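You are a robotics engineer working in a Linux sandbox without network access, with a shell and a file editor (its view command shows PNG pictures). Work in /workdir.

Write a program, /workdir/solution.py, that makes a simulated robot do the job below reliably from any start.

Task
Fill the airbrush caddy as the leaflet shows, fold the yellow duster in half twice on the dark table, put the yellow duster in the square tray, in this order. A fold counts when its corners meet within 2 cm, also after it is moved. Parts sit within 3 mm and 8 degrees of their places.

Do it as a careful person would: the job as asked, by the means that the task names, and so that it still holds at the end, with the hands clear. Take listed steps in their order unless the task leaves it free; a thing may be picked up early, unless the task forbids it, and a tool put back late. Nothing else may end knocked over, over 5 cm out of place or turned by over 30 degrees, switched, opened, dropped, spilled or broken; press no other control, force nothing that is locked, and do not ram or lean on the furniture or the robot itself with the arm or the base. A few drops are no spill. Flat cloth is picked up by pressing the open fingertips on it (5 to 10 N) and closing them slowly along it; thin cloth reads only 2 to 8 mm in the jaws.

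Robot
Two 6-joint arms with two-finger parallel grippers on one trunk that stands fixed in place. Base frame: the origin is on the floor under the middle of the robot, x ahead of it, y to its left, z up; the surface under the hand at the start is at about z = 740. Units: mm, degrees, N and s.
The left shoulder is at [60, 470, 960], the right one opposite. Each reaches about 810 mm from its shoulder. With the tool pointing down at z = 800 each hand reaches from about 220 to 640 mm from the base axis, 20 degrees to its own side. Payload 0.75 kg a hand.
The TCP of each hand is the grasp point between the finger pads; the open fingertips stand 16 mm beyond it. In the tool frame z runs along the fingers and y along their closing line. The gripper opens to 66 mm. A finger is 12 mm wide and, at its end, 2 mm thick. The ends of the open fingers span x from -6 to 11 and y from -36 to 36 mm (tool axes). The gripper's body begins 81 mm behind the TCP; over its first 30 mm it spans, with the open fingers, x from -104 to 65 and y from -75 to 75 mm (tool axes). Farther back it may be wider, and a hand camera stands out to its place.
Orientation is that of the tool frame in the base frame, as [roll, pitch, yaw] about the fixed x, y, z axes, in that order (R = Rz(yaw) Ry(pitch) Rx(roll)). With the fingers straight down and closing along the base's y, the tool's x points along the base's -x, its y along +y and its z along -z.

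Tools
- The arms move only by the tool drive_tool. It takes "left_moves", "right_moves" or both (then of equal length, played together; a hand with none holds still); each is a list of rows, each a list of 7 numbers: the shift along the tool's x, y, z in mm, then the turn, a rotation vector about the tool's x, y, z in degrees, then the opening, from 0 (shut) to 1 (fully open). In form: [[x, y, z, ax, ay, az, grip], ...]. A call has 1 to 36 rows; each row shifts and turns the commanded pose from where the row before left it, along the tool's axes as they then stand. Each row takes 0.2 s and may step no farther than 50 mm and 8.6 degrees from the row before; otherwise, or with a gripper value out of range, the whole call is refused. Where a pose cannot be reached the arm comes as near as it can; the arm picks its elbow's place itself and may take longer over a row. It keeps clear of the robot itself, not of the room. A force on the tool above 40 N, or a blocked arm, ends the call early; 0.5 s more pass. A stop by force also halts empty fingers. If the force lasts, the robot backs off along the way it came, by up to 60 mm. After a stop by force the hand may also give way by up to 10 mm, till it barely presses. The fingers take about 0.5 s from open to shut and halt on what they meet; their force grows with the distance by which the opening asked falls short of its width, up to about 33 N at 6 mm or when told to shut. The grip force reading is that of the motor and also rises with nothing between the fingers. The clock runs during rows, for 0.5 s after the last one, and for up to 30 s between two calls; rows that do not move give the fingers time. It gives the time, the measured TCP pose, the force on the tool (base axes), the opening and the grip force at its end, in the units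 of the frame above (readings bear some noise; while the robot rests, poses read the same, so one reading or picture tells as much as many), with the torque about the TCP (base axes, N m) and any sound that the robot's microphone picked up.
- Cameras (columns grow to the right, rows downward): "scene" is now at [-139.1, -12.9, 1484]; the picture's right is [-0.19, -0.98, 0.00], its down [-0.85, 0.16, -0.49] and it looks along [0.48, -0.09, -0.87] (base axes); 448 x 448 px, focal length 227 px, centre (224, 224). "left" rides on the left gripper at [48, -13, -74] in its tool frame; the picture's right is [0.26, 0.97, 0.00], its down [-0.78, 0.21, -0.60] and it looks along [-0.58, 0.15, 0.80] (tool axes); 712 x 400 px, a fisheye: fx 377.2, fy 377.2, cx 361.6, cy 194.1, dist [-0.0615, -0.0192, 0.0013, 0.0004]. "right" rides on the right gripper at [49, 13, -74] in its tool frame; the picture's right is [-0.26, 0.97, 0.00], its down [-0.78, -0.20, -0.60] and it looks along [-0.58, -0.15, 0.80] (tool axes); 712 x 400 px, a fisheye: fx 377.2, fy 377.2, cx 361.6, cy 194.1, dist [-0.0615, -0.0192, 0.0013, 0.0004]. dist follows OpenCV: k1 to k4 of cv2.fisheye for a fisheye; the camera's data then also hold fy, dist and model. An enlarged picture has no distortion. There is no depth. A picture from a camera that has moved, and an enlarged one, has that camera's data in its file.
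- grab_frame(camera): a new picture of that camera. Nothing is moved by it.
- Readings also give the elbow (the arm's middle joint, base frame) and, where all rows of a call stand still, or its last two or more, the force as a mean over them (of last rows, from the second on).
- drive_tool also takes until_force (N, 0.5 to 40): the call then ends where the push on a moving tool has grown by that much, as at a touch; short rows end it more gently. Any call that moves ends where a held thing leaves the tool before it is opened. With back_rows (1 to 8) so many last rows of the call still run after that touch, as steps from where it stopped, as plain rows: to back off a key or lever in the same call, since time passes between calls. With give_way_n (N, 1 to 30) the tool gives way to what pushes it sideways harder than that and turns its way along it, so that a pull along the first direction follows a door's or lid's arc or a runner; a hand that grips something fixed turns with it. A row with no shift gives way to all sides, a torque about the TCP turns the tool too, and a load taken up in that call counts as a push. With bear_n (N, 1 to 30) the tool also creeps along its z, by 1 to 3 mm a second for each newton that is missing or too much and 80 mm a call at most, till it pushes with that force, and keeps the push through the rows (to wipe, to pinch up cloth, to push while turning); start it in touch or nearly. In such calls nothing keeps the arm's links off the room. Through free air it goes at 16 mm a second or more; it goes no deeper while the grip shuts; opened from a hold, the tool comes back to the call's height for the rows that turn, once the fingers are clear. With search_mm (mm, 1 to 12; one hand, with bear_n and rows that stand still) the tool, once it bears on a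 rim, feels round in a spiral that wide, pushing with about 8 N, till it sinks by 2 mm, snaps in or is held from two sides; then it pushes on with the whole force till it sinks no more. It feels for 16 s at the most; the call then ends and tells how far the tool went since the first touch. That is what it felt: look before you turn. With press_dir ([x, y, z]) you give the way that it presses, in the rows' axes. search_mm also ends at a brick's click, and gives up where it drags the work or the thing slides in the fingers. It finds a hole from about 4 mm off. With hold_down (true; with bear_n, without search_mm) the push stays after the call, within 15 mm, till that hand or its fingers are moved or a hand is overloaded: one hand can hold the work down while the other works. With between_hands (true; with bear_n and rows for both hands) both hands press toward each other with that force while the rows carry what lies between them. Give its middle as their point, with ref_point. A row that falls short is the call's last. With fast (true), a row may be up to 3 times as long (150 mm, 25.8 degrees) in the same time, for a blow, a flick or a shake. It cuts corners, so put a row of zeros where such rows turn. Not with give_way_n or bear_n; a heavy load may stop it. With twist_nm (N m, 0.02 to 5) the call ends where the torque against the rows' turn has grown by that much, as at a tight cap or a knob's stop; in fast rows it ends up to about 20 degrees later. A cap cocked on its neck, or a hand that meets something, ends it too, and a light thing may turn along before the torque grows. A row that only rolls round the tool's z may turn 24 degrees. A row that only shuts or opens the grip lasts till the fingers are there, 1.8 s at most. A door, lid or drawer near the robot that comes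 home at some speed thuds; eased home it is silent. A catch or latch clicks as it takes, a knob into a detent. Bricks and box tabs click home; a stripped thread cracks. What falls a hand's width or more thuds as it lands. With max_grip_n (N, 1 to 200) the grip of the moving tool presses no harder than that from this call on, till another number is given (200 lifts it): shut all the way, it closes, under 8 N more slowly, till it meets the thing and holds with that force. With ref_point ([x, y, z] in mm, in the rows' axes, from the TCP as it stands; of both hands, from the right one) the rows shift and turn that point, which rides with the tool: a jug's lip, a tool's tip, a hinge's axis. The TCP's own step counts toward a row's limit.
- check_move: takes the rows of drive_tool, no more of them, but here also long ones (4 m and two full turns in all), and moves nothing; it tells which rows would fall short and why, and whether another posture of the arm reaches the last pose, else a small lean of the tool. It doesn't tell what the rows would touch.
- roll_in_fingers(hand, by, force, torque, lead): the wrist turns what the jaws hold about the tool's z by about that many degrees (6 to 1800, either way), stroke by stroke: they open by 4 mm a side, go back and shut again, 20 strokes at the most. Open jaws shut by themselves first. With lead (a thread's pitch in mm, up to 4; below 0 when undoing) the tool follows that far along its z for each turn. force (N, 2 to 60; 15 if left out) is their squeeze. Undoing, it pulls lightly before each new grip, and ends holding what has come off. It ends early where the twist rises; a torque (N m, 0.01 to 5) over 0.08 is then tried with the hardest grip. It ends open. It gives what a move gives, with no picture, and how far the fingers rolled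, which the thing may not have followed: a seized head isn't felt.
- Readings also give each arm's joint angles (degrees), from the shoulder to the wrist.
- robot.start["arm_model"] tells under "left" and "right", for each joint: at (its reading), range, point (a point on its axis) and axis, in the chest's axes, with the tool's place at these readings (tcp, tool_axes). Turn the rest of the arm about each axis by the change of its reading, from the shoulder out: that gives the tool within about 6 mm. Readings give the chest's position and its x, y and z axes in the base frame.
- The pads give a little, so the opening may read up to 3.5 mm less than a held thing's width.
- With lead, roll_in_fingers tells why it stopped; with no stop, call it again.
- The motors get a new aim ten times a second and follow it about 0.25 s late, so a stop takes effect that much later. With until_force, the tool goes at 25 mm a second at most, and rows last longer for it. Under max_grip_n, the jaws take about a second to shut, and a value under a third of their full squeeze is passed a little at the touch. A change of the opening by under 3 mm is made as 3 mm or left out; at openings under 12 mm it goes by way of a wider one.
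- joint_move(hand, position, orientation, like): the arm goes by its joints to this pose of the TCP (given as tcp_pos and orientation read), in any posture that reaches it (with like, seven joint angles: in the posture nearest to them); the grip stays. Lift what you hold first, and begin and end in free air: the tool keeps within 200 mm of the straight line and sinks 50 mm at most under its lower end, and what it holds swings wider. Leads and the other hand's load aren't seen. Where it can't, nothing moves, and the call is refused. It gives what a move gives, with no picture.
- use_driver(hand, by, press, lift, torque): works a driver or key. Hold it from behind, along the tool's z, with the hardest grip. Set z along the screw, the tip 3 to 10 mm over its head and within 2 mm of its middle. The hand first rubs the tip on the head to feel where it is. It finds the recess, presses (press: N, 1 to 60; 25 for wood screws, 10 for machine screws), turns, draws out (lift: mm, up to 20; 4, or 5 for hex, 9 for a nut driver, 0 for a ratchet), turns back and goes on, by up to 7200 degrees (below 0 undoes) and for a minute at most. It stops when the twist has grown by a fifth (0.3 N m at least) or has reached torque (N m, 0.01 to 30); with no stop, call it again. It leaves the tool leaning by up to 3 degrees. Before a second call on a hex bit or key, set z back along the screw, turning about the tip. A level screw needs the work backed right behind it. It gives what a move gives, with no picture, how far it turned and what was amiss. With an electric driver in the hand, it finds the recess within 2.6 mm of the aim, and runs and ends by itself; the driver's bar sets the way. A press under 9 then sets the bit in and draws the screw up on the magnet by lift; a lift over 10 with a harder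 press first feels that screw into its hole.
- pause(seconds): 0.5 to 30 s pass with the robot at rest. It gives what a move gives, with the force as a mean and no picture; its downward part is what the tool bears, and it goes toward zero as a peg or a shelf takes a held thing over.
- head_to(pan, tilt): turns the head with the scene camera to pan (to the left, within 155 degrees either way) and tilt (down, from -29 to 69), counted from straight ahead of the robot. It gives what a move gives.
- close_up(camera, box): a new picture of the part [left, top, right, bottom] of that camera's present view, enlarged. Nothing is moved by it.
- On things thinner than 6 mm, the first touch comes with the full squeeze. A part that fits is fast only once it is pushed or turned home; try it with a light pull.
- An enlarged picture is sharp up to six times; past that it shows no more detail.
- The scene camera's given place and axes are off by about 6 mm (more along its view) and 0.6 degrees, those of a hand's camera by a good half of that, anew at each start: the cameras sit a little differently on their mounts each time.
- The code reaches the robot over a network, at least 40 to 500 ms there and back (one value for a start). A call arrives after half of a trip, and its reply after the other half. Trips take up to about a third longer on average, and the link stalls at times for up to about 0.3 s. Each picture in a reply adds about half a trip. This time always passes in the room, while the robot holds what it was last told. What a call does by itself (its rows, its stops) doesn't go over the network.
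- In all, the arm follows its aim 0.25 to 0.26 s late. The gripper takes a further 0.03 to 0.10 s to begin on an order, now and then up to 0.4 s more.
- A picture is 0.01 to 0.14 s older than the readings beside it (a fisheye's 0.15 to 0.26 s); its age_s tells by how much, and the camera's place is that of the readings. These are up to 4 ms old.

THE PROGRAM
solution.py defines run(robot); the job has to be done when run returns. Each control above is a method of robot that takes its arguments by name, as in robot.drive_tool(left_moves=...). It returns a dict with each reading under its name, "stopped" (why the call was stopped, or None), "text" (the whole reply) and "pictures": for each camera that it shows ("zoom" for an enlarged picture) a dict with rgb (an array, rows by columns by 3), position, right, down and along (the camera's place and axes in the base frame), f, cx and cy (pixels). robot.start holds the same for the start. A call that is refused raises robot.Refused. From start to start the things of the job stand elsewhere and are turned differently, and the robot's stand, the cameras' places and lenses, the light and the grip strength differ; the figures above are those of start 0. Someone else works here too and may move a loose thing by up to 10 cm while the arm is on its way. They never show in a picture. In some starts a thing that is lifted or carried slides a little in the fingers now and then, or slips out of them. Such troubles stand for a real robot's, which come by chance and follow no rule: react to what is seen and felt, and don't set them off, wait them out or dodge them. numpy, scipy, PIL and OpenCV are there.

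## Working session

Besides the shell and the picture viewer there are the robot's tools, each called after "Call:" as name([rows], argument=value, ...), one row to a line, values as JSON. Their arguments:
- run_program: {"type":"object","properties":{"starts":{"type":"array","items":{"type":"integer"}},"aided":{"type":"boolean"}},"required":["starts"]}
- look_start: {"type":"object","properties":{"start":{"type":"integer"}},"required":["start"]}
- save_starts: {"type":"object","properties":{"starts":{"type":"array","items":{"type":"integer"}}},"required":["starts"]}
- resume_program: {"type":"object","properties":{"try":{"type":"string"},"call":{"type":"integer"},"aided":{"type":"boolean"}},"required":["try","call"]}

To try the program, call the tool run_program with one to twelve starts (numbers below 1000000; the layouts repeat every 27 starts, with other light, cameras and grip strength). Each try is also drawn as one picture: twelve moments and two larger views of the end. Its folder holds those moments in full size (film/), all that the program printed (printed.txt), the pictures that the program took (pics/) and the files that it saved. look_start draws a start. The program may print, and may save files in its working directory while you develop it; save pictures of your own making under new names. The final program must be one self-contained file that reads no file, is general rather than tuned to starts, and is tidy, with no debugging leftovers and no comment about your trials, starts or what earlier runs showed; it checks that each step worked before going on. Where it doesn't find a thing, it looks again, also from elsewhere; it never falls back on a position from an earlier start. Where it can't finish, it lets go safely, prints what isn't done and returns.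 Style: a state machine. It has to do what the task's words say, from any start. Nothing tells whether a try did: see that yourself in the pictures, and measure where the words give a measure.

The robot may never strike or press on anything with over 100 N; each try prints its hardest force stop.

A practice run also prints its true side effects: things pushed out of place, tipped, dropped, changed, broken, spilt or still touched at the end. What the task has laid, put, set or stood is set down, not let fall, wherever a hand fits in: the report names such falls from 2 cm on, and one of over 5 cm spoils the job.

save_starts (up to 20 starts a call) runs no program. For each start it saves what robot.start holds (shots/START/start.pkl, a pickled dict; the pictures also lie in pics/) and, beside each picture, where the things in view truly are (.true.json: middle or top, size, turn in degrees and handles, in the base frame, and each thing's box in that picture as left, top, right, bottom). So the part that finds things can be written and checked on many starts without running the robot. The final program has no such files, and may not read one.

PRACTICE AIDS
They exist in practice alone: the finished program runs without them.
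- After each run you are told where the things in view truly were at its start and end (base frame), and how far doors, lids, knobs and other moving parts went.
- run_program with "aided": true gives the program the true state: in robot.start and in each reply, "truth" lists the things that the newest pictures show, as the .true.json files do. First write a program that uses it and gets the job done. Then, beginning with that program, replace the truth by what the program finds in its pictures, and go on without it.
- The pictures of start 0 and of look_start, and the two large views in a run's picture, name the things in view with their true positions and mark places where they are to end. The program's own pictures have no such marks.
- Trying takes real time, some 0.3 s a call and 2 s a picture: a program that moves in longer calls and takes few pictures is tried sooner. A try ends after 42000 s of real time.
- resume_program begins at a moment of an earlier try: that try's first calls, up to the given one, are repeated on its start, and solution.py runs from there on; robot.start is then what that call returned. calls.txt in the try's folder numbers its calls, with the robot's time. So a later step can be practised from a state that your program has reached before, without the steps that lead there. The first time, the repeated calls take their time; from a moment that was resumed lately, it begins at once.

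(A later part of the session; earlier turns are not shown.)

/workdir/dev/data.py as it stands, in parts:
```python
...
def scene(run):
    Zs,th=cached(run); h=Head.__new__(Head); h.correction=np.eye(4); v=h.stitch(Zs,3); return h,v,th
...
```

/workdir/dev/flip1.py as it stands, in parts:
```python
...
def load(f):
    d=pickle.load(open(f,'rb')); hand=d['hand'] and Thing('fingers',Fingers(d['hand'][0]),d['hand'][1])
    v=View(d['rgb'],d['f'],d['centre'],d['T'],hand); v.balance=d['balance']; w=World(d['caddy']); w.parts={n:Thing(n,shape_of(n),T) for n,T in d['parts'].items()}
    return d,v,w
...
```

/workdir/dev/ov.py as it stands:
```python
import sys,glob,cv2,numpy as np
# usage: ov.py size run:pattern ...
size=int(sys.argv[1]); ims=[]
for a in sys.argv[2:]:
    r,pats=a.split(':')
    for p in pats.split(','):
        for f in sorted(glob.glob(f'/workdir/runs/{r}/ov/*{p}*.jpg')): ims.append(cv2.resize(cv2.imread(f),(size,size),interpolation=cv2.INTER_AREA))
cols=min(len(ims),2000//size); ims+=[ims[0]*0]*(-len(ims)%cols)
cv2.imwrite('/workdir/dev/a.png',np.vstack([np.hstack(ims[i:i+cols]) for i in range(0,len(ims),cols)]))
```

```bash
cd /workdir; sed -n 5,94p src/50_plan.py; sed -n 285,299p src/50_plan.py; sed -n 275,298p src/35_scene.py; sed -n 72,112p src/30_vision.py; sed -n 15,42p src/60_parts.py; cat dev/dry8.py
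```

```text
class World:
    """What is known of the table and the things on it."""

    def __init__(self, caddy):
        self.parts, self.duster, self.tray = {}, None, None
        self.disproved = []     # names and places of matches that a closer look did not bear out
        self.set_caddy(caddy)

    def set_caddy(self, caddy):
        self.caddy = Thing('caddy', CADDY, caddy, spread(0.15, 0.08))
        self.board = Thing('board', BOARD, caddy @ BOARD_FROM_CADDY)
        self.table = Thing('table', Block((-2000, -2000, 0), (2000, 2000, TABLE_Z)), np.eye(4))
        self.table_edge, self.board_edge = caddy[0, 3] - 297, caddy[1, 3] - 151
        # The hands stay off the wall behind the caddy, the leaflet stand beside it and the robot's own base.
        self.walls = [Thing('wall', Block((175, -2000, -10), (900, 2000, 900)), caddy),
                      Thing('leaflet', Block((0, -640, -20), (200, -155, 305)), caddy @ pose(turn(Y * 22), (14, 0, -10))),
                      Thing('robot', Block((-500, -2000, 0), (176, 2000, 890)), np.eye(4))]

    @property
    def floors(self):
        """What things may stand on."""
        return [self.table, self.board, self.caddy] + ([self.tray] if self.tray else [])

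    def place(self, name):
        """The pose of a part when it is in the caddy."""
        if name == 'airbrush':
            return self.caddy.T @ Caddy.GROOVE
        return self.caddy.T @ pose(position=(*KIT[name][2], Caddy.FLOOR))

    def error(self, part):
        """Distance and angle of a part from its place."""
        placed = part.at(self.place(part.name))
        return norm(part.middle - placed.middle), apart(part, placed)

    def fits(self, part):
        off, turned = self.error(part)
        return off < 2.7 and turned < 6

    def reachable(self, points):
        """Whether points are over the open table tops."""
        x, y, _ = np.moveaxis(carry(inverse(self.caddy.T), points), -1, 0)
        return (x > -300) & (x < np.where(y > -165, 170, 25))

    def others(self, name=None):
        return [part for part in self.parts.values() if part.name != name]

    def clearance(self, poses, cloud, skip=None, off_walls=0):
        """Least distance of a cloud in the tool frame from everything, for each pose.
        The fingertips may come three times as near to what things stand on."""
        points = (cloud @ np.swapaxes(poses[:, :3, :3], 1, 2) + poses[:, None, :3, 3]).reshape(-1, 3)
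        gap = np.full(len(points), 40.0)
        low = np.flatnonzero(points[:, 2] < TABLE_Z + 130)
        for thing in self.floors:
            gap[low] = np.minimum(gap[low], thing.distance(points[low]))
        gap *= np.tile(np.where(abs(cloud[:, 2] - Fingers.TIP + 4) < 7, 3, 1), len(poses))
        for thing in self.others(skip):
            near = low[((points[low] - thing.middle) ** 2).sum(1) < (thing.shape.reach + 30) ** 2]
            gap[near] = np.minimum(gap[near], thing.distance(points[near]))
        for thing in self.walls:
            gap[thing.distance(points) < off_walls] = -1
        return gap.reshape(len(poses), -1).min(1)

    def has_room(self, part):
        """Whether a part would lie flat at its pose, with room round it."""
        points = carry(part.T, part.shape.surface(8)[0])
        on_board = self.board.distance(points * (1, 1, 0) + Z * (BOARD_Z - 5)) < 0
        return on_board.all() == on_board.any() and all(other.distance(points).min() > 14 for other in self.others(part.name) + [self.caddy])

    def free_spots(self, skip):
        """Roomy places on the board, or failing that on the duster, to put a part down for a new grip."""
        grid = np.stack(np.meshgrid(np.arange(-140, 0, 20), np.arange(-120, 121, 20), 0), -1).reshape(-1, 3)
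        spots = [(point, 0) for point in carry(self.board.T, grid)]
        if self.duster is not None:
            middle = self.duster.middle
            spots += [(middle + (x, y, 0), 3) for x in range(-90, 91, 30) for y in range(-90, 91, 30)]
        points = np.array([point for point, _ in spots])
        room = np.min([thing.distance(points + 15 * Z) for thing in self.others(skip) + [self.caddy]], 0)
        chosen = []
        for index in np.argsort([extra * 30 - min(gap, 70) for gap, (_, extra) in zip(room, spots)]):
            if room[index] > 32 and all(norm(points[index] - other) > 75 for other, _ in chosen):
                chosen.append(spots[index])
        return chosen


PLAY = 8.0      # how much wider than a part the fingers open
PAD = np.array([3.5, 0, Fingers.TIP - 3.7])     # the point of the pads that a part's axis runs through
HAND_CAMERA = np.array([48.0, 0, -74])
OVER_GROOVE = 3.7       # the fingertips are on the caddy before the airbrush is at the bottom of its groove


    raise Trouble('no free way for the hand')


def travel(world, arm, goal, opening=None, margin=12):
    """Go to a pose over everything; the fingers take their new opening on the way across."""
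    now = arm.grip * arm.WIDEST
    opening = now if opening is None else opening
    route, rising = travel_route(world, arm, goal, opening, margin)
    if not arm.aim_known:
        if rising:
            arm.follow(route[:rising], free=False)
        arm.jump(route[rising - 1] if rising else arm.q)
        route, rising = route[rising:], 0
    arm.follow(route, np.where(np.arange(len(route)) < rising, now, opening))

class Flat:
    """A thin thing with a closed outline in its xy plane."""

    def __init__(self, outline):
        self.outline, self.middle, self.reach = outline, outline.mean(0), 0

    def edges(self, eye, step):
        return self.outline, unit(np.roll(self.outline, -2, 0) - np.roll(self.outline, 2, 0))


def yellow_outline(view, low, high, height):
    """The outline of the largest yellow patch in a rectangle at one height, and its area."""
    flat, covered = view.from_above(low, high, height, 1)
    image = tones(cv2.GaussianBlur(flat, (0, 0), 0.8)) - view.balance
    mask = cv2.morphologyEx(np.uint8(Colours(image).yellowness * covered > 0.5), cv2.MORPH_OPEN, np.ones((3, 3), np.uint8))
    # The sheen on a fold is paler than the rest.
    mask |= cv2.morphologyEx(mask, cv2.MORPH_CLOSE, np.ones((15, 15), np.uint8)) & (image[..., 2] > 0.22) & (image[..., 0] > -0.1)
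    contours = cv2.findContours(mask, cv2.RETR_EXTERNAL, cv2.CHAIN_APPROX_NONE)[0]
    if not contours or max(map(cv2.contourArea, contours)) < 150:
        raise Trouble('the duster is not seen')
    contour = max(contours, key=cv2.contourArea)
    return np.c_[contour[:, 0, ::-1] + low, np.full(len(contour), height)], cv2.contourArea(contour)


class View:
    """An undistorted picture with the pose of its camera."""
    DIRECTIONS = 8
    EDGE_WEIGHTS = np.float32([1, 1.3, 1.3])

    def __init__(self, rgb, f, centre, T, hand=None):
        self.rgb, self.f, self.centre, self.T, self.hand = rgb, f, np.array(centre, float), T, hand
        self.size = np.array(rgb.shape[1::-1])
        self.sharp = tones(cv2.GaussianBlur(rgb.astype(np.float32), (0, 0), 0.8)) * self.EDGE_WEIGHTS
        self.balance = np.zeros(3, np.float32)

    @property
    def eye(self):
        return self.T[:3, 3]

    def project(self, points):
        local = carry(inverse(self.T), points)
        return local[..., :2] / np.maximum(local[..., 2:], 1) * self.f + self.centre

    def ray(self, uv):
        flat = (np.asarray(uv) - self.centre) / self.f
        return np.concatenate([flat, np.ones(flat.shape[:-1] + (1,))], -1) @ self.T[:3, :3].T

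    def on_plane(self, uv, height):
        ray = self.ray(uv)
        return self.eye + ray * (height - self.eye[2]) / np.minimum(ray[..., 2:], -1e-6)

    def scale(self, point):
        """Pixels per mm at a point."""
        return self.f / max((point - self.eye) @ self.T[:3, 2], 20)

    def covers(self, uv, margin=3):
        return ((uv > margin) & (uv < self.size - margin)).all(-1)

    def from_above(self, low, high, height, step):
        """The picture laid flat: rows run along x, columns along y."""
        x, y = np.meshgrid(np.arange(low[0], high[0], step), np.arange(low[1], high[1], step), indexing='ij')
        uv = self.project(np.dstack([x, y, np.full(x.shape, height)]))
        return sample(self.rgb, uv), self.covers(uv)

    def visible(self, points, things):
def park(world, arm):
    """Take a hand out to its side, where it hides nothing."""
    if not arm.parked:
        goal = pose(pointing(0), (330, 540 * arm.side, 1050))
        if world is None:
            arm.jump(arm.chain.joints(goal))
        else:
            travel(world, arm, goal, arm.WIDEST)
        arm.parked = True


def withdraw(world, arm):
    """Lift an empty hand straight up from wherever it was left."""
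    if arm.T[2, 3] < BOARD_Z + 110:
        way = straight(arm.T, raised(arm.T, BOARD_Z + 110), 0.3)
        way = way[np.cumprod(arm.margin(arm.calibration.joints(way)).min(1) > -1.4) > 0]
        if len(way) and arm.follow(arm.route(way), free=False, expect_stop=True):
            arm.jump(arm.route(way)[-1])


def hover(world, arm, target, distance, turned=0, lean=0):
    """Bring the hand camera over a target, at a distance that is safe for what is known of the arm."""
    heading = bearing(target - arm.chain.shoulder) + turned
    unsure = arm.uncertainty(viewpoint(world, arm, target, distance, heading, lean, 20))
    goal = viewpoint(world, arm, target, distance, heading, lean, min(10 + 3 * unsure, 80))
    travel(world, arm, goal, arm.WIDEST, min(12 + 2 * unsure, 35))


from fake import *
CENTRES={0:(422,-174),1:(472,-124),2:(472,-74),3:(472,-174),4:(422,-74),5:(522,-24),6:(422,-24),8:(522,26),9:(472,-24),10:(522,-124),18:(422,27),21:(422,-124),26:(522,-124)}
RealCloth=Cloth
def fake_cloth(c,sx,sy,h=-1.3):
    d=object.__new__(RealCloth); k=np.array([(-1,-1,0),(1,-1,0),(1,1,0),(-1,1,0)])*(sx/2,sy/2,0)@turn(Z*h).T+(*c,741); d.corners=k; d.middle=k.mean(0); d.area=sx*sy; d.whole=True; d.size=np.array([sx,sy])
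    d.outline=np.vstack([np.linspace(k[i],k[(i+1)%4],200) for i in range(4)]); d.heading=h; return d
for k in('probe','mark','dump','save_job','record','seen'): G[k]=lambda *a,**k:None
last={}
def cc(view,near,out,reach=0):
    if view is not None and view.hand is not None:
        arm=last['arm']; loc=carry(inverse(view.T),near); off=np.arctan2(norm(loc[:2]),loc[2]); L=arm.lens
        uv=unit(loc[:2])*off*(1+np.polyval([*L['dist'][::-1],0],off**2))*L['f']+(L['cx'],L['cy']); last.setdefault('v',[]).append(int(uv[1]))
    last['c']=near; return near
G['cloth_corner']=cc; G['cloth_rim']=lambda v,e:e[None]; Head.glance=lambda s,p:None
lk=Arm.look
def look(s,p): last['arm']=s; return lk(s,p)
Arm.look=look
lg,tk=Pinch.let_go,Pinch.take
def let(s): last['att']=s.attitudes.ravel().astype(int).tolist(); last['grip']=s.leans.astype(int).tolist(); lg(s); s.arms[0].link.robot.width=0.
def take(s,p): s.arms[0].link.robot.width=4; tk(s,p)
Pinch.let_go,Pinch.take=let,take
def lo(s,t):
    for a in s.arms: park(s.world,a)
Job.look_over=lo
import traceback
def after(s,t,state): out.append(f"FAIL {t} "+' '.join(x.name+str(x.lineno) for x in traceback.extract_tb(t.__traceback__)[2:7])); [park(None,a) for a in s.arms]; return s.see_duster
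Job.after=after
exec(sys.argv[1]) if len(sys.argv)>1 else 0
for n,c in CENTRES.items():
    if len(sys.argv)>2 and str(n) not in sys.argv[2].split(','): continue
    open('notes.txt','w'); t0=time.time()
    f=Fake('005_start6'); job=Job(f); job.world=w=World(pose(None,(c[0]+130,c[1]+314,750))); tray=Thing('tray',TRAY,pose(None,(c[0],c[1]-271,740))); G['find_tray']=lambda v:tray
    for name in Job.PARTS: w.parts[name]=Thing(name,shape_of(name),w.place(name))
    job.placed=list(Job.PARTS)
    for a in job.arms: park(None,a); a.calibrated=True
    y=np.clip(-110,c[1]-271+(206 if c[0]<500 else 186),c[1]+314-235); x=max(c[0]-25,422); out=[]
    seq=[fake_cloth((c[0]+12,c[1]+27) if n==26 else c,263,260),fake_cloth((x,y),260,133,0),fake_cloth((max(c[0]-50,420),max(y,c[1]-271+200)),135,133,0),fake_cloth((c[0],c[1]-271),135,135)]
    def nxt(v):
        if 'grip' in last: out.append(f"{last['grip']}{last['att']} v{last.get('v')}")
        last.clear(); return seq.pop(0)
    G['Cloth']=nxt
    job.run(job.see_duster)
    print(n,c,' | '.join(out).replace(', ',','),round(f.t),round(time.time()-t0),flush=True)
```

```bash
cd /workdir/dev; python ov.py 330 026_start1582:1_edge,2_edge 026_start1463:1_edge 026_start1413:1_edge,1_held 026_start1547:1_edge 026_start1658:2_edge
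```

```text
(no output)
```

View /workdir/dev/a.png

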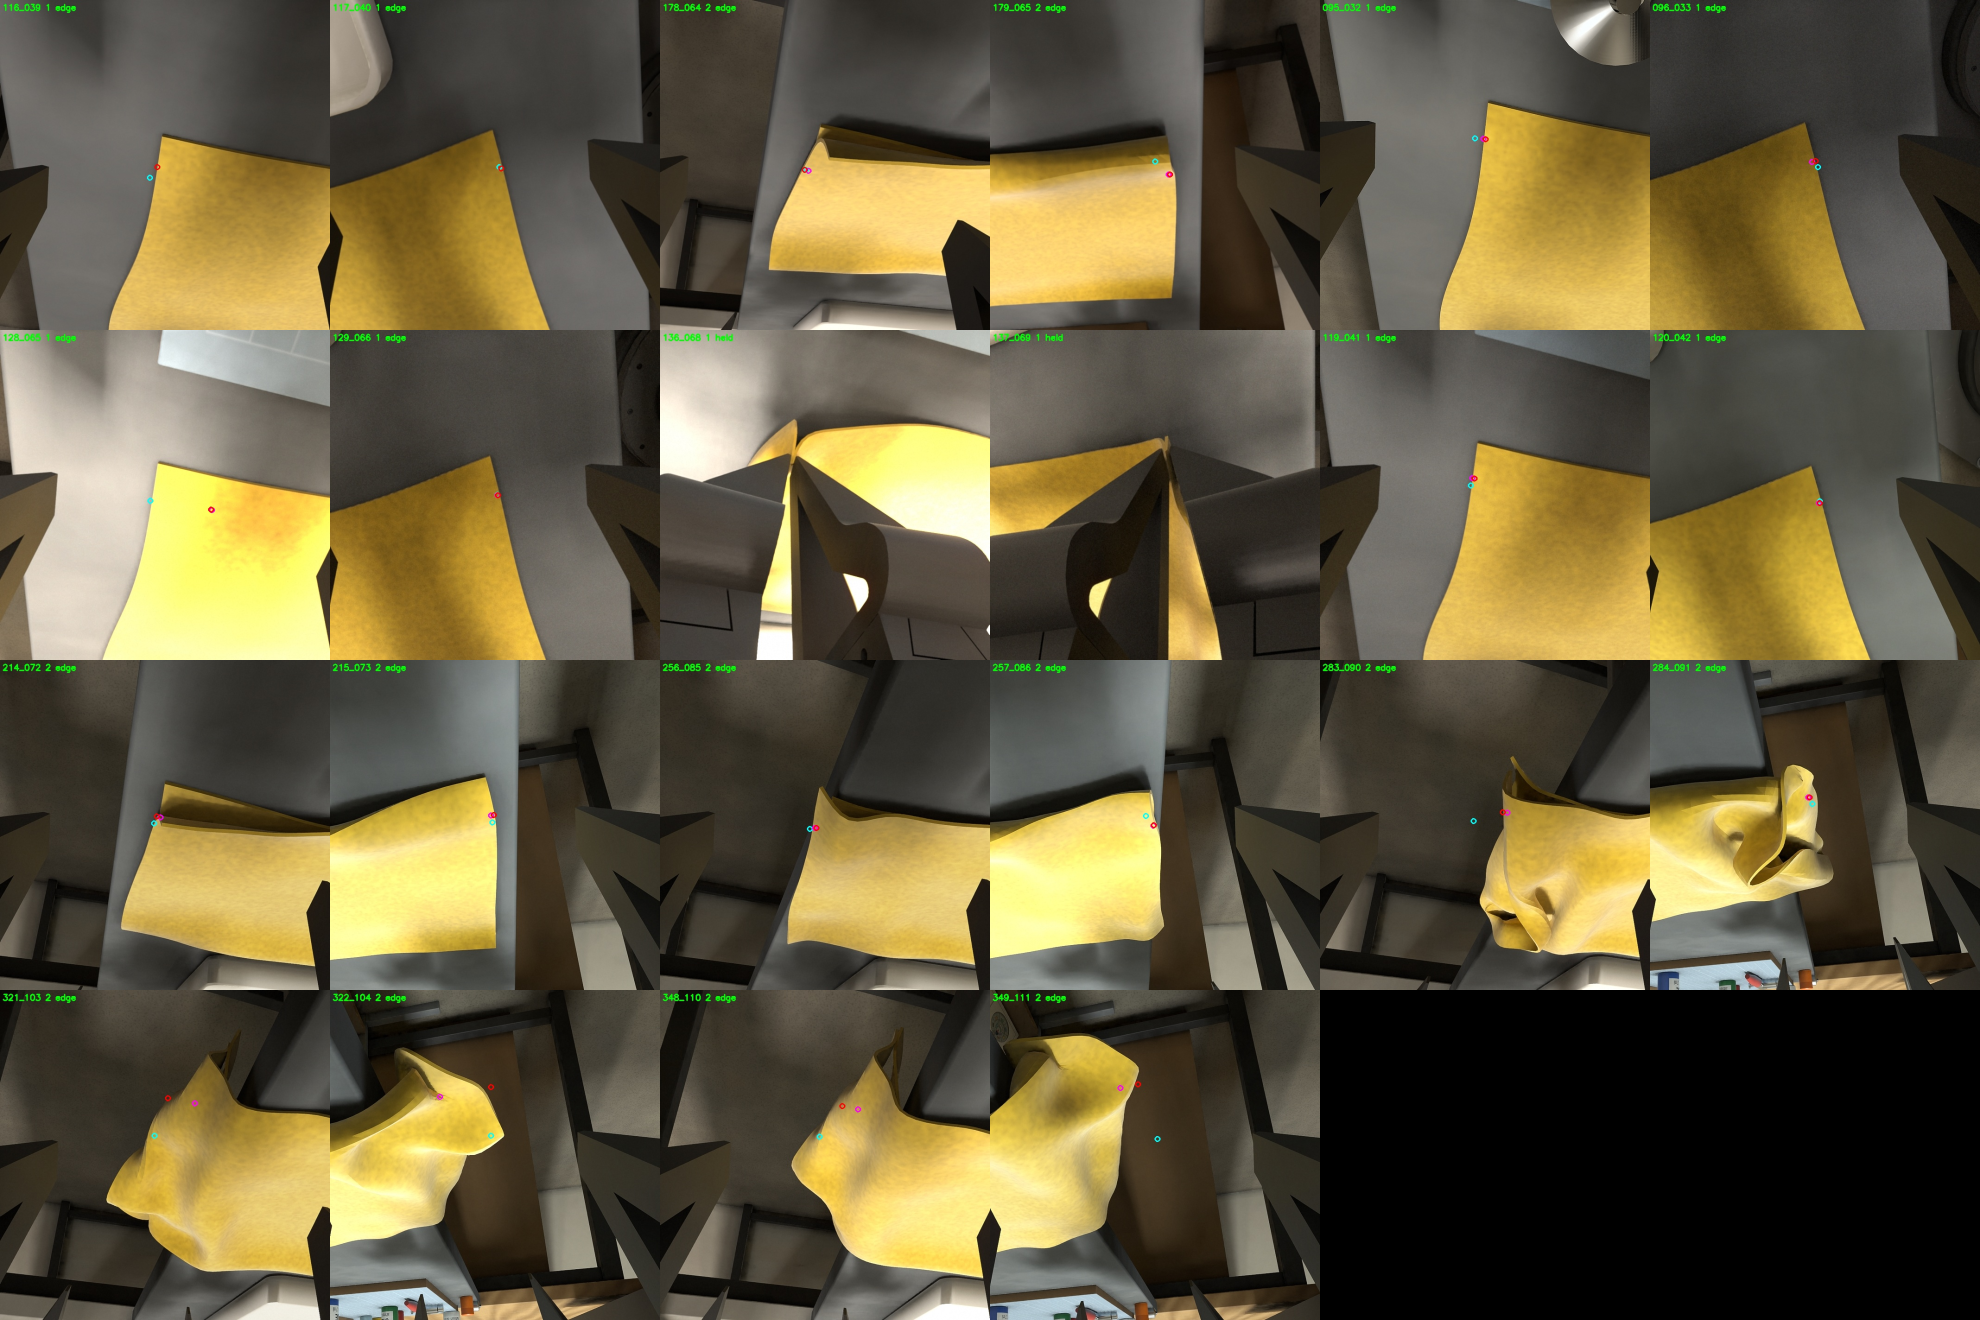

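```bash
cd /workdir; ls runs/026_start1443/film; python - <<'E'
import cv2,glob,numpy as np
fs=sorted(glob.glob('/workdir/runs/026_start1443/film/*'))
ims=[cv2.imread(f) for f in fs]; print([i.shape for i in ims if i is not None][-4:])
a=[cv2.resize(ims[k],(960,720)) for k in (8,9,-2,-1)]
cv2.imwrite('/workdir/dev/a.png',np.vstack([np.hstack(a[:2]),np.hstack(a[2:])]))
E
grep -h -i -E 'short by|clear of|itself' runs/02[1-6]_*/notes.txt runs/01[5-9]_*/notes.txt | cut -c1-260 | head
```

```text
00_0s.png
01_47s.png
02_76s.png
03_93s.png
04_113s.png
05_134s.png
06_167s.png
07_204s.png
08_250s.png
09_296s.png
10_372s.png
11_436s.png
[(400, 640, 3), (400, 640, 3), (400, 640, 3), (400, 640, 3)]
[483 1049s] TEXT left hand out of reach, approached as far as the arm can: row 1 (row 1: the arm would meet the other arm; short by 4.0 mm and 1.0 degrees)
[483 1049s] TEXT right hand out of reach, approached as far as the arm can: row 1 (row 1: the arm would meet the other arm; short by 13.0 mm and 1.0 degrees)
[485 1052s] TEXT left hand out of reach, approached as far as the arm can: row 1 (row 1: the arm would meet the other arm; short by 15.0 mm and 1.0 degrees)
[487 1054s] TEXT left hand out of reach, approached as far as the arm can: row 1 (row 1: the arm would meet the other arm; short by 16.0 mm and 1.0 degrees)
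[489 1057s] TEXT left hand out of reach, approached as far as the arm can: row 1 (row 1: the arm would meet the other arm; short by 15.0 mm and 1.0 degrees)
[491 1059s] TEXT left hand out of reach, approached as far as the arm can: row 1 (row 1: the arm would meet the other arm; short by 16.0 mm and 1.0 degrees)
[493 1061s] TEXT left hand out of reach, approached as far as the arm can: row 1 (row 1: the arm would meet the other arm; short by 15.0 mm and 1.0 degrees)
[494 1062s] TEXT left hand out of reach, approached as far as the arm can: row 1 (row 1: the arm would meet the other arm; short by 17.0 mm and 1.0 degrees)
[496 1065s] TEXT left hand out of reach, approached as far as the arm can: row 1 (row 1: the arm would meet the other arm; short by 15.0 mm and 1.0 degrees)
[497 1066s] TEXT left hand out of reach, approached as far as the arm can: row 1 (row 1: the arm would meet the other arm; short by 17.0 mm and 1.0 degrees)
```

View /workdir/dev/a.png

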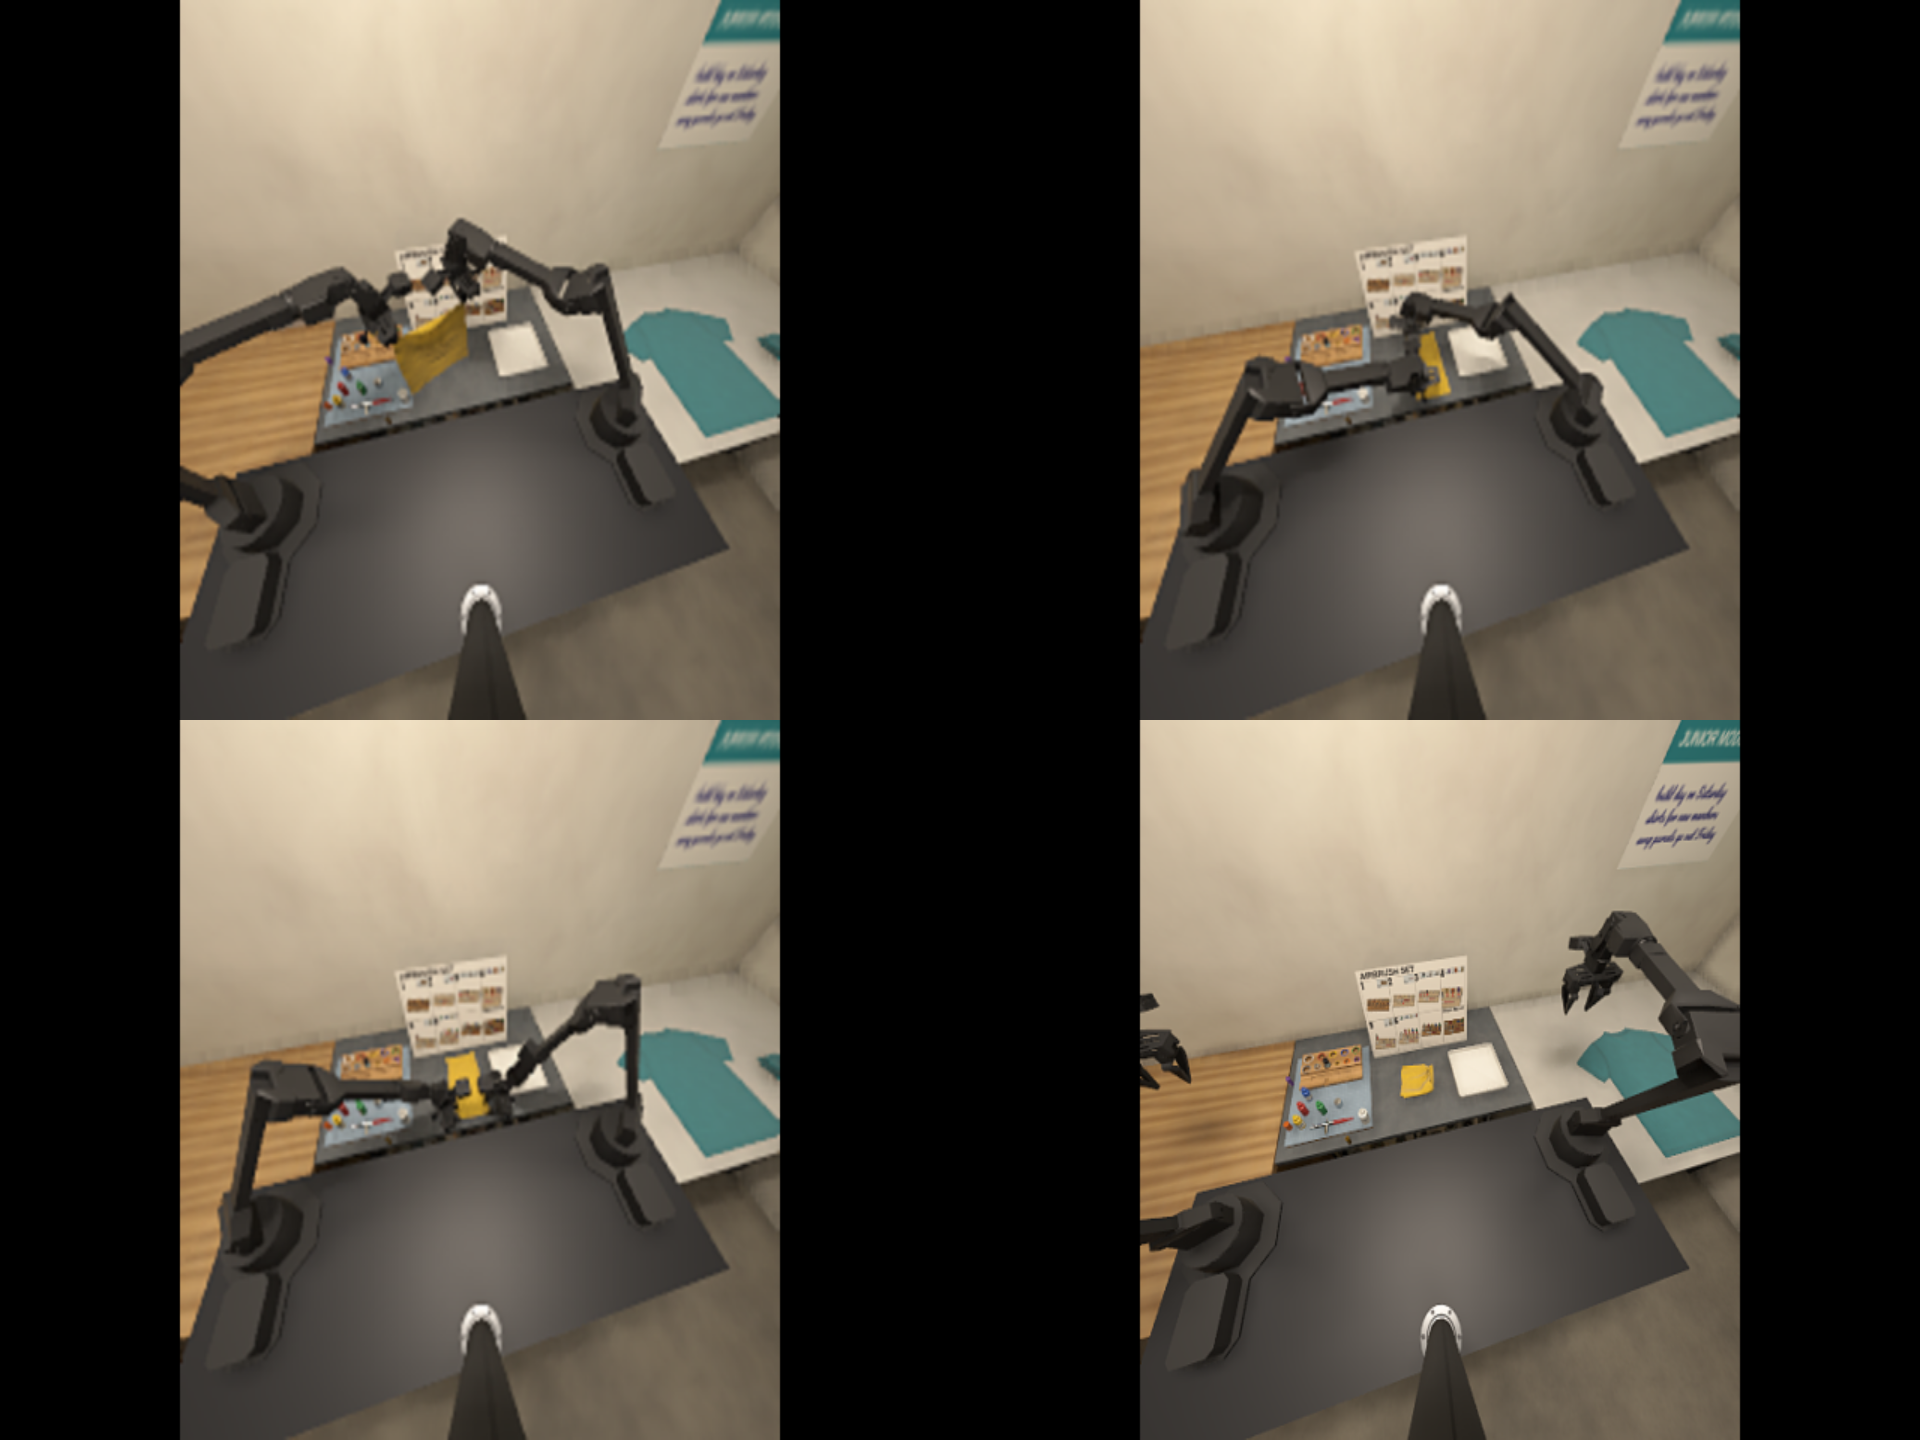

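```bash
cd /workdir/dev; cat lib.py | head -30; cat hooks.py | head -60 | cut -c1-200; python - <<'E'
import json,cv2,numpy as np,glob
for d in ['/workdir/start0/pics/000_scene']+[f[:-4] for f in sorted(glob.glob('/workdir/shots/*/pics/*scene.png'))[:5]]:
    j=json.load(open(d+'.json')); im=cv2.imread(d+'.png')
    P,R,D,A=[np.array(j[k]) for k in('position','right','down','along')]; f=j['f']
    xs=np.arange(100,260,.5); ys=np.arange(-250,250,4.)
    X,Y=np.meshgrid(xs,ys,indexing='ij'); p=np.dstack([X,Y,X*0+833.25])-P
    u=p@R/(p@A)*f+j['cx']; v=p@D/(p@A)*f+j['cy']
    s=cv2.remap(im,np.float32(u),np.float32(v),1).astype(float); g=np.median(abs(np.gradient(s,axis=0)).sum(2),axis=1)
    k=np.argsort(-g)[:6]; print(d[-30:],xs[k],g[k].round(1))
E
```

```text
import glob,os,sys,pickle,json
os.environ.setdefault('OPENBLAS_NUM_THREADS','1')
exec(compile(''.join(open(f).read() for f in sorted(glob.glob('/workdir/src/*.py'))),'/workdir/dev/_all.py','exec'))
np.set_printoptions(linewidth=200,suppress=True,precision=2)
def draw(view,things,others=(),k=1,box=None):
    im=cv2.resize((255*(view.rgb[:,:,::-1]/255)**.75).astype('u1'),None,fx=k,fy=k,interpolation=cv2.INTER_CUBIC)
    for t in things:
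        p,tg=view.outline(t,[o for o in list(things)+list(others) if o is not t])
        for u,v in view.project(carry(t.T,p))*k-.5: cv2.circle(im,(int(u*16),int(v*16)),14,(255,0,255),-1,cv2.LINE_AA,4)
    if box is not None:
        b=(np.array(box)*k).astype(int); im=im[max(b[1],0):b[3],max(b[0],0):b[2]]
    return im
def sheet(ims,cols,size,path='/workdir/dev/a.png'):
    ims=[cv2.resize(i,size,interpolation=cv2.INTER_AREA) for i in ims]; ims+=[ims[0]*0]*(-len(ims)%cols)
    cv2.imwrite(path,np.vstack([np.hstack(ims[i:i+cols]) for i in range(0,len(ims),cols)]))
def truth(s):
    th={}
    for c in ['scene','left','right']:
        for t in json.load(open(f'/workdir/shots/{s%27}/pics/000_{c}.true.json'))['things']: th[t['name']]=t
    return th


# ======================================================== dev hooks
import pickle, time, os
np.set_printoptions(linewidth=200, suppress=True, precision=2)
_LOG = []
_state = {'n': 0, 'calls': 0, 'pics': 0, 't': 0}
def note(*a):
    with open('notes.txt', 'a') as f:
        print(f"[{_state['calls']} {_state['t']:.0f}s]", *[np.round(x, 2) if isinstance(x, (np.ndarray, float, list)) else x for x in a], file=f)
def _overlay(view, thing, T, others, tag):
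    im = (255 * (view.rgb[:, :, ::-1] / 255) ** .75).astype('u1').copy()
    for TT, col in ((thing.T, (255, 255, 0)), (T, (255, 0, 255))):
        p, _ = view.outline(thing.at(TT), others)
        for u, v in view.project(carry(TT, p))[::1 if TT is T else 3] - .5: cv2.circle(im, (int(u * 16), int(v * 16)), 18, col, -1, cv2.LINE_AA, 4)
    _state['n'] += 1; os.makedirs('ov', exist_ok=True); name = f"{_state['calls']:03d}_{_state['n']:03d}"
    cv2.putText(im, name + ' ' + tag, (5, 22), 0, .7, (0, 255, 0), 2); cv2.imwrite(f'ov/{name}.jpg', im)
_search = search
def search(thing, view, doubt, others=()):
    f = _search(thing, view, doubt, others)
    note('  search', thing.name, twist_between(thing.T, f.T), round(f.found, 2), f.count)
    _overlay(view, thing, f.T, others, f'{thing.name} {f.found:.2f}')
    return f
_call = Link.call
def _logged(self, control, **k):
    r = _call(self, control, **k); _state['calls'] += 1; _state['t'] = r.get('time_s', _state['t'])
    if r.get('stopped'): note('STOPPED', r['stopped'])
    if control == 'drive_tool': [note('TEXT', l[:200]) for l in r['text'].split('\n') if any(w in l for w in ('reach', 'heard', 'sound'))]
    with open('calls.pkl', 'ab') as f: pickle.dump((control, k, dict(r)), f)
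    return r
Link.call = _logged
def truth_things(reply):
    t = reply.get('truth') or []
    return {x['name']: x for x in (t['things'] if isinstance(t, dict) else t)}

_find = Finder.find
def _find_logged(self, names):
    t0 = time.process_time(); found = _find(self, names); v = self.view
    _state['n'] += 1; name = f"{_state['calls']:03d}_{_state['n']:03d}"; os.makedirs('ov', exist_ok=True)
    pickle.dump(dict(rgb=v.rgb, f=v.f, centre=v.centre, T=v.T, balance=v.balance, hand=v.hand and (v.hand.shape.half * 2 - 1, v.hand.T), caddy=self.world.caddy.T,
                     parts={n: p.T for n, p in self.world.parts.items()}, names=names), open(f'ov/{name}.pkl', 'wb'))
    im = (255 * (v.rgb[:, :, ::-1] / 255) ** .75).astype('u1').copy()
    for t in found.values():
        for u, w in v.project(carry(t.T, v.outline(t)[0])) - .5: cv2.circle(im, (int(u * 16), int(w * 16)), 14, (255, 0, 255), -1, cv2.LINE_AA, 4)
        rival = max([m for m, o in self.all if o.name == t.name and (norm(o.middle - t.middle) > 8 or angle(o.T[:3, 2], t.T[:3, 2]) > 30)] + [0])
        if len(names) < 3 or not t.plain or t.merit < .9 or rival > t.merit - .1:
            note('  found', t.name, t.middle, t.T[:3, 2], round(t.merit, 2), np.array(t.why), 'rival', round(rival, 2))
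    cv2.putText(im, name + ' find', (5, 22), 0, .7, (0, 255, 0), 2); cv2.imwrite(f'ov/{name}.jpg', im)
    note('FIND', len(found), 'of', len(names), str([n for n in names if n not in found]), round(time.process_time() - t0), 's')
    return found
Finder.find = _find_logged
def _freeze(o):
    for k in ('AIRBRUSH', 'CADDY', 'BOARD', 'TRAY'):
        if o is globals()[k]: return ('@', k)
    for k in KIT:
        if o is KIT[k][0]: return ('@kit', k)
    if isinstance(o, (Link, Planner)): return ('@' + type(o).__name__,)
    if globals().get(type(o).__name__) is type(o) and hasattr(o, '__dict__') and not isinstance(o, dict): return ('@obj', type(o).__name__, _freeze(o.__dict__))
    if type(o) is dict: return {k: _freeze(v) for k, v in o.items()}
    if type(o) is list: return [_freeze(v) for v in o]
/workdir/start0/pics/000_scene [191.5 192.  191.  192.5 231.  231.5] [38.5 37.5 35.5 33.5 31.5 31.5]
workdir/shots/0/pics/000_scene [191.5 191.  192.  190.5 231.5 231. ] [38.5 37.  36.5 33.5 30.  29.5]
workdir/shots/1/pics/000_scene [253.  253.5 254.  252.5 183.  183.5] [24.  23.  22.5 22.  20.5 20. ]
orkdir/shots/10/pics/000_scene [182.  181.5 182.5 183.  181.  183.5] [33.  30.5 30.5 28.  26.  21.5]
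orkdir/shots/11/pics/000_scene [186.5 187.5 188.  187.  186.  188.5] [28.5 27.5 27.  27.  25.  21.5]
orkdir/shots/12/pics/000_scene [203.  202.  204.  204.5 202.5 201.5] [21.5 21.  20.5 20.5 20.  20. ]
```

```bash
cd /workdir; python - <<'E'
import json,cv2,numpy as np
ims=[]
for c in ('left','right'):
    d=f'/workdir/start0/pics/000_{c}'; j=json.load(open(d+'.json')); im=cv2.imread(d+'.png'); print(c,j['position'],j['along'],j['down'])
    ims.append((255*(im/255)**.6).astype('u1'))
s=cv2.imread('/workdir/start0/pics/000_scene.png'); s=cv2.resize((255*(s/255)**.6).astype('u1'),(800,800))
cv2.imwrite('/workdir/dev/a.png',np.hstack([np.vstack(ims),s]))
E
grep -n -i 'robot' dev/*.py | grep -i -E '176|890|deck' | head
```

```text
left [293.1, 76.9, 1099.7] [0.5655, 0.1656, -0.808] [0.7854, 0.1909, 0.5888]
right [310.5, -200.6, 1064.8] [0.5647, -0.1627, -0.8091] [0.7857, -0.1943, 0.5874]
```

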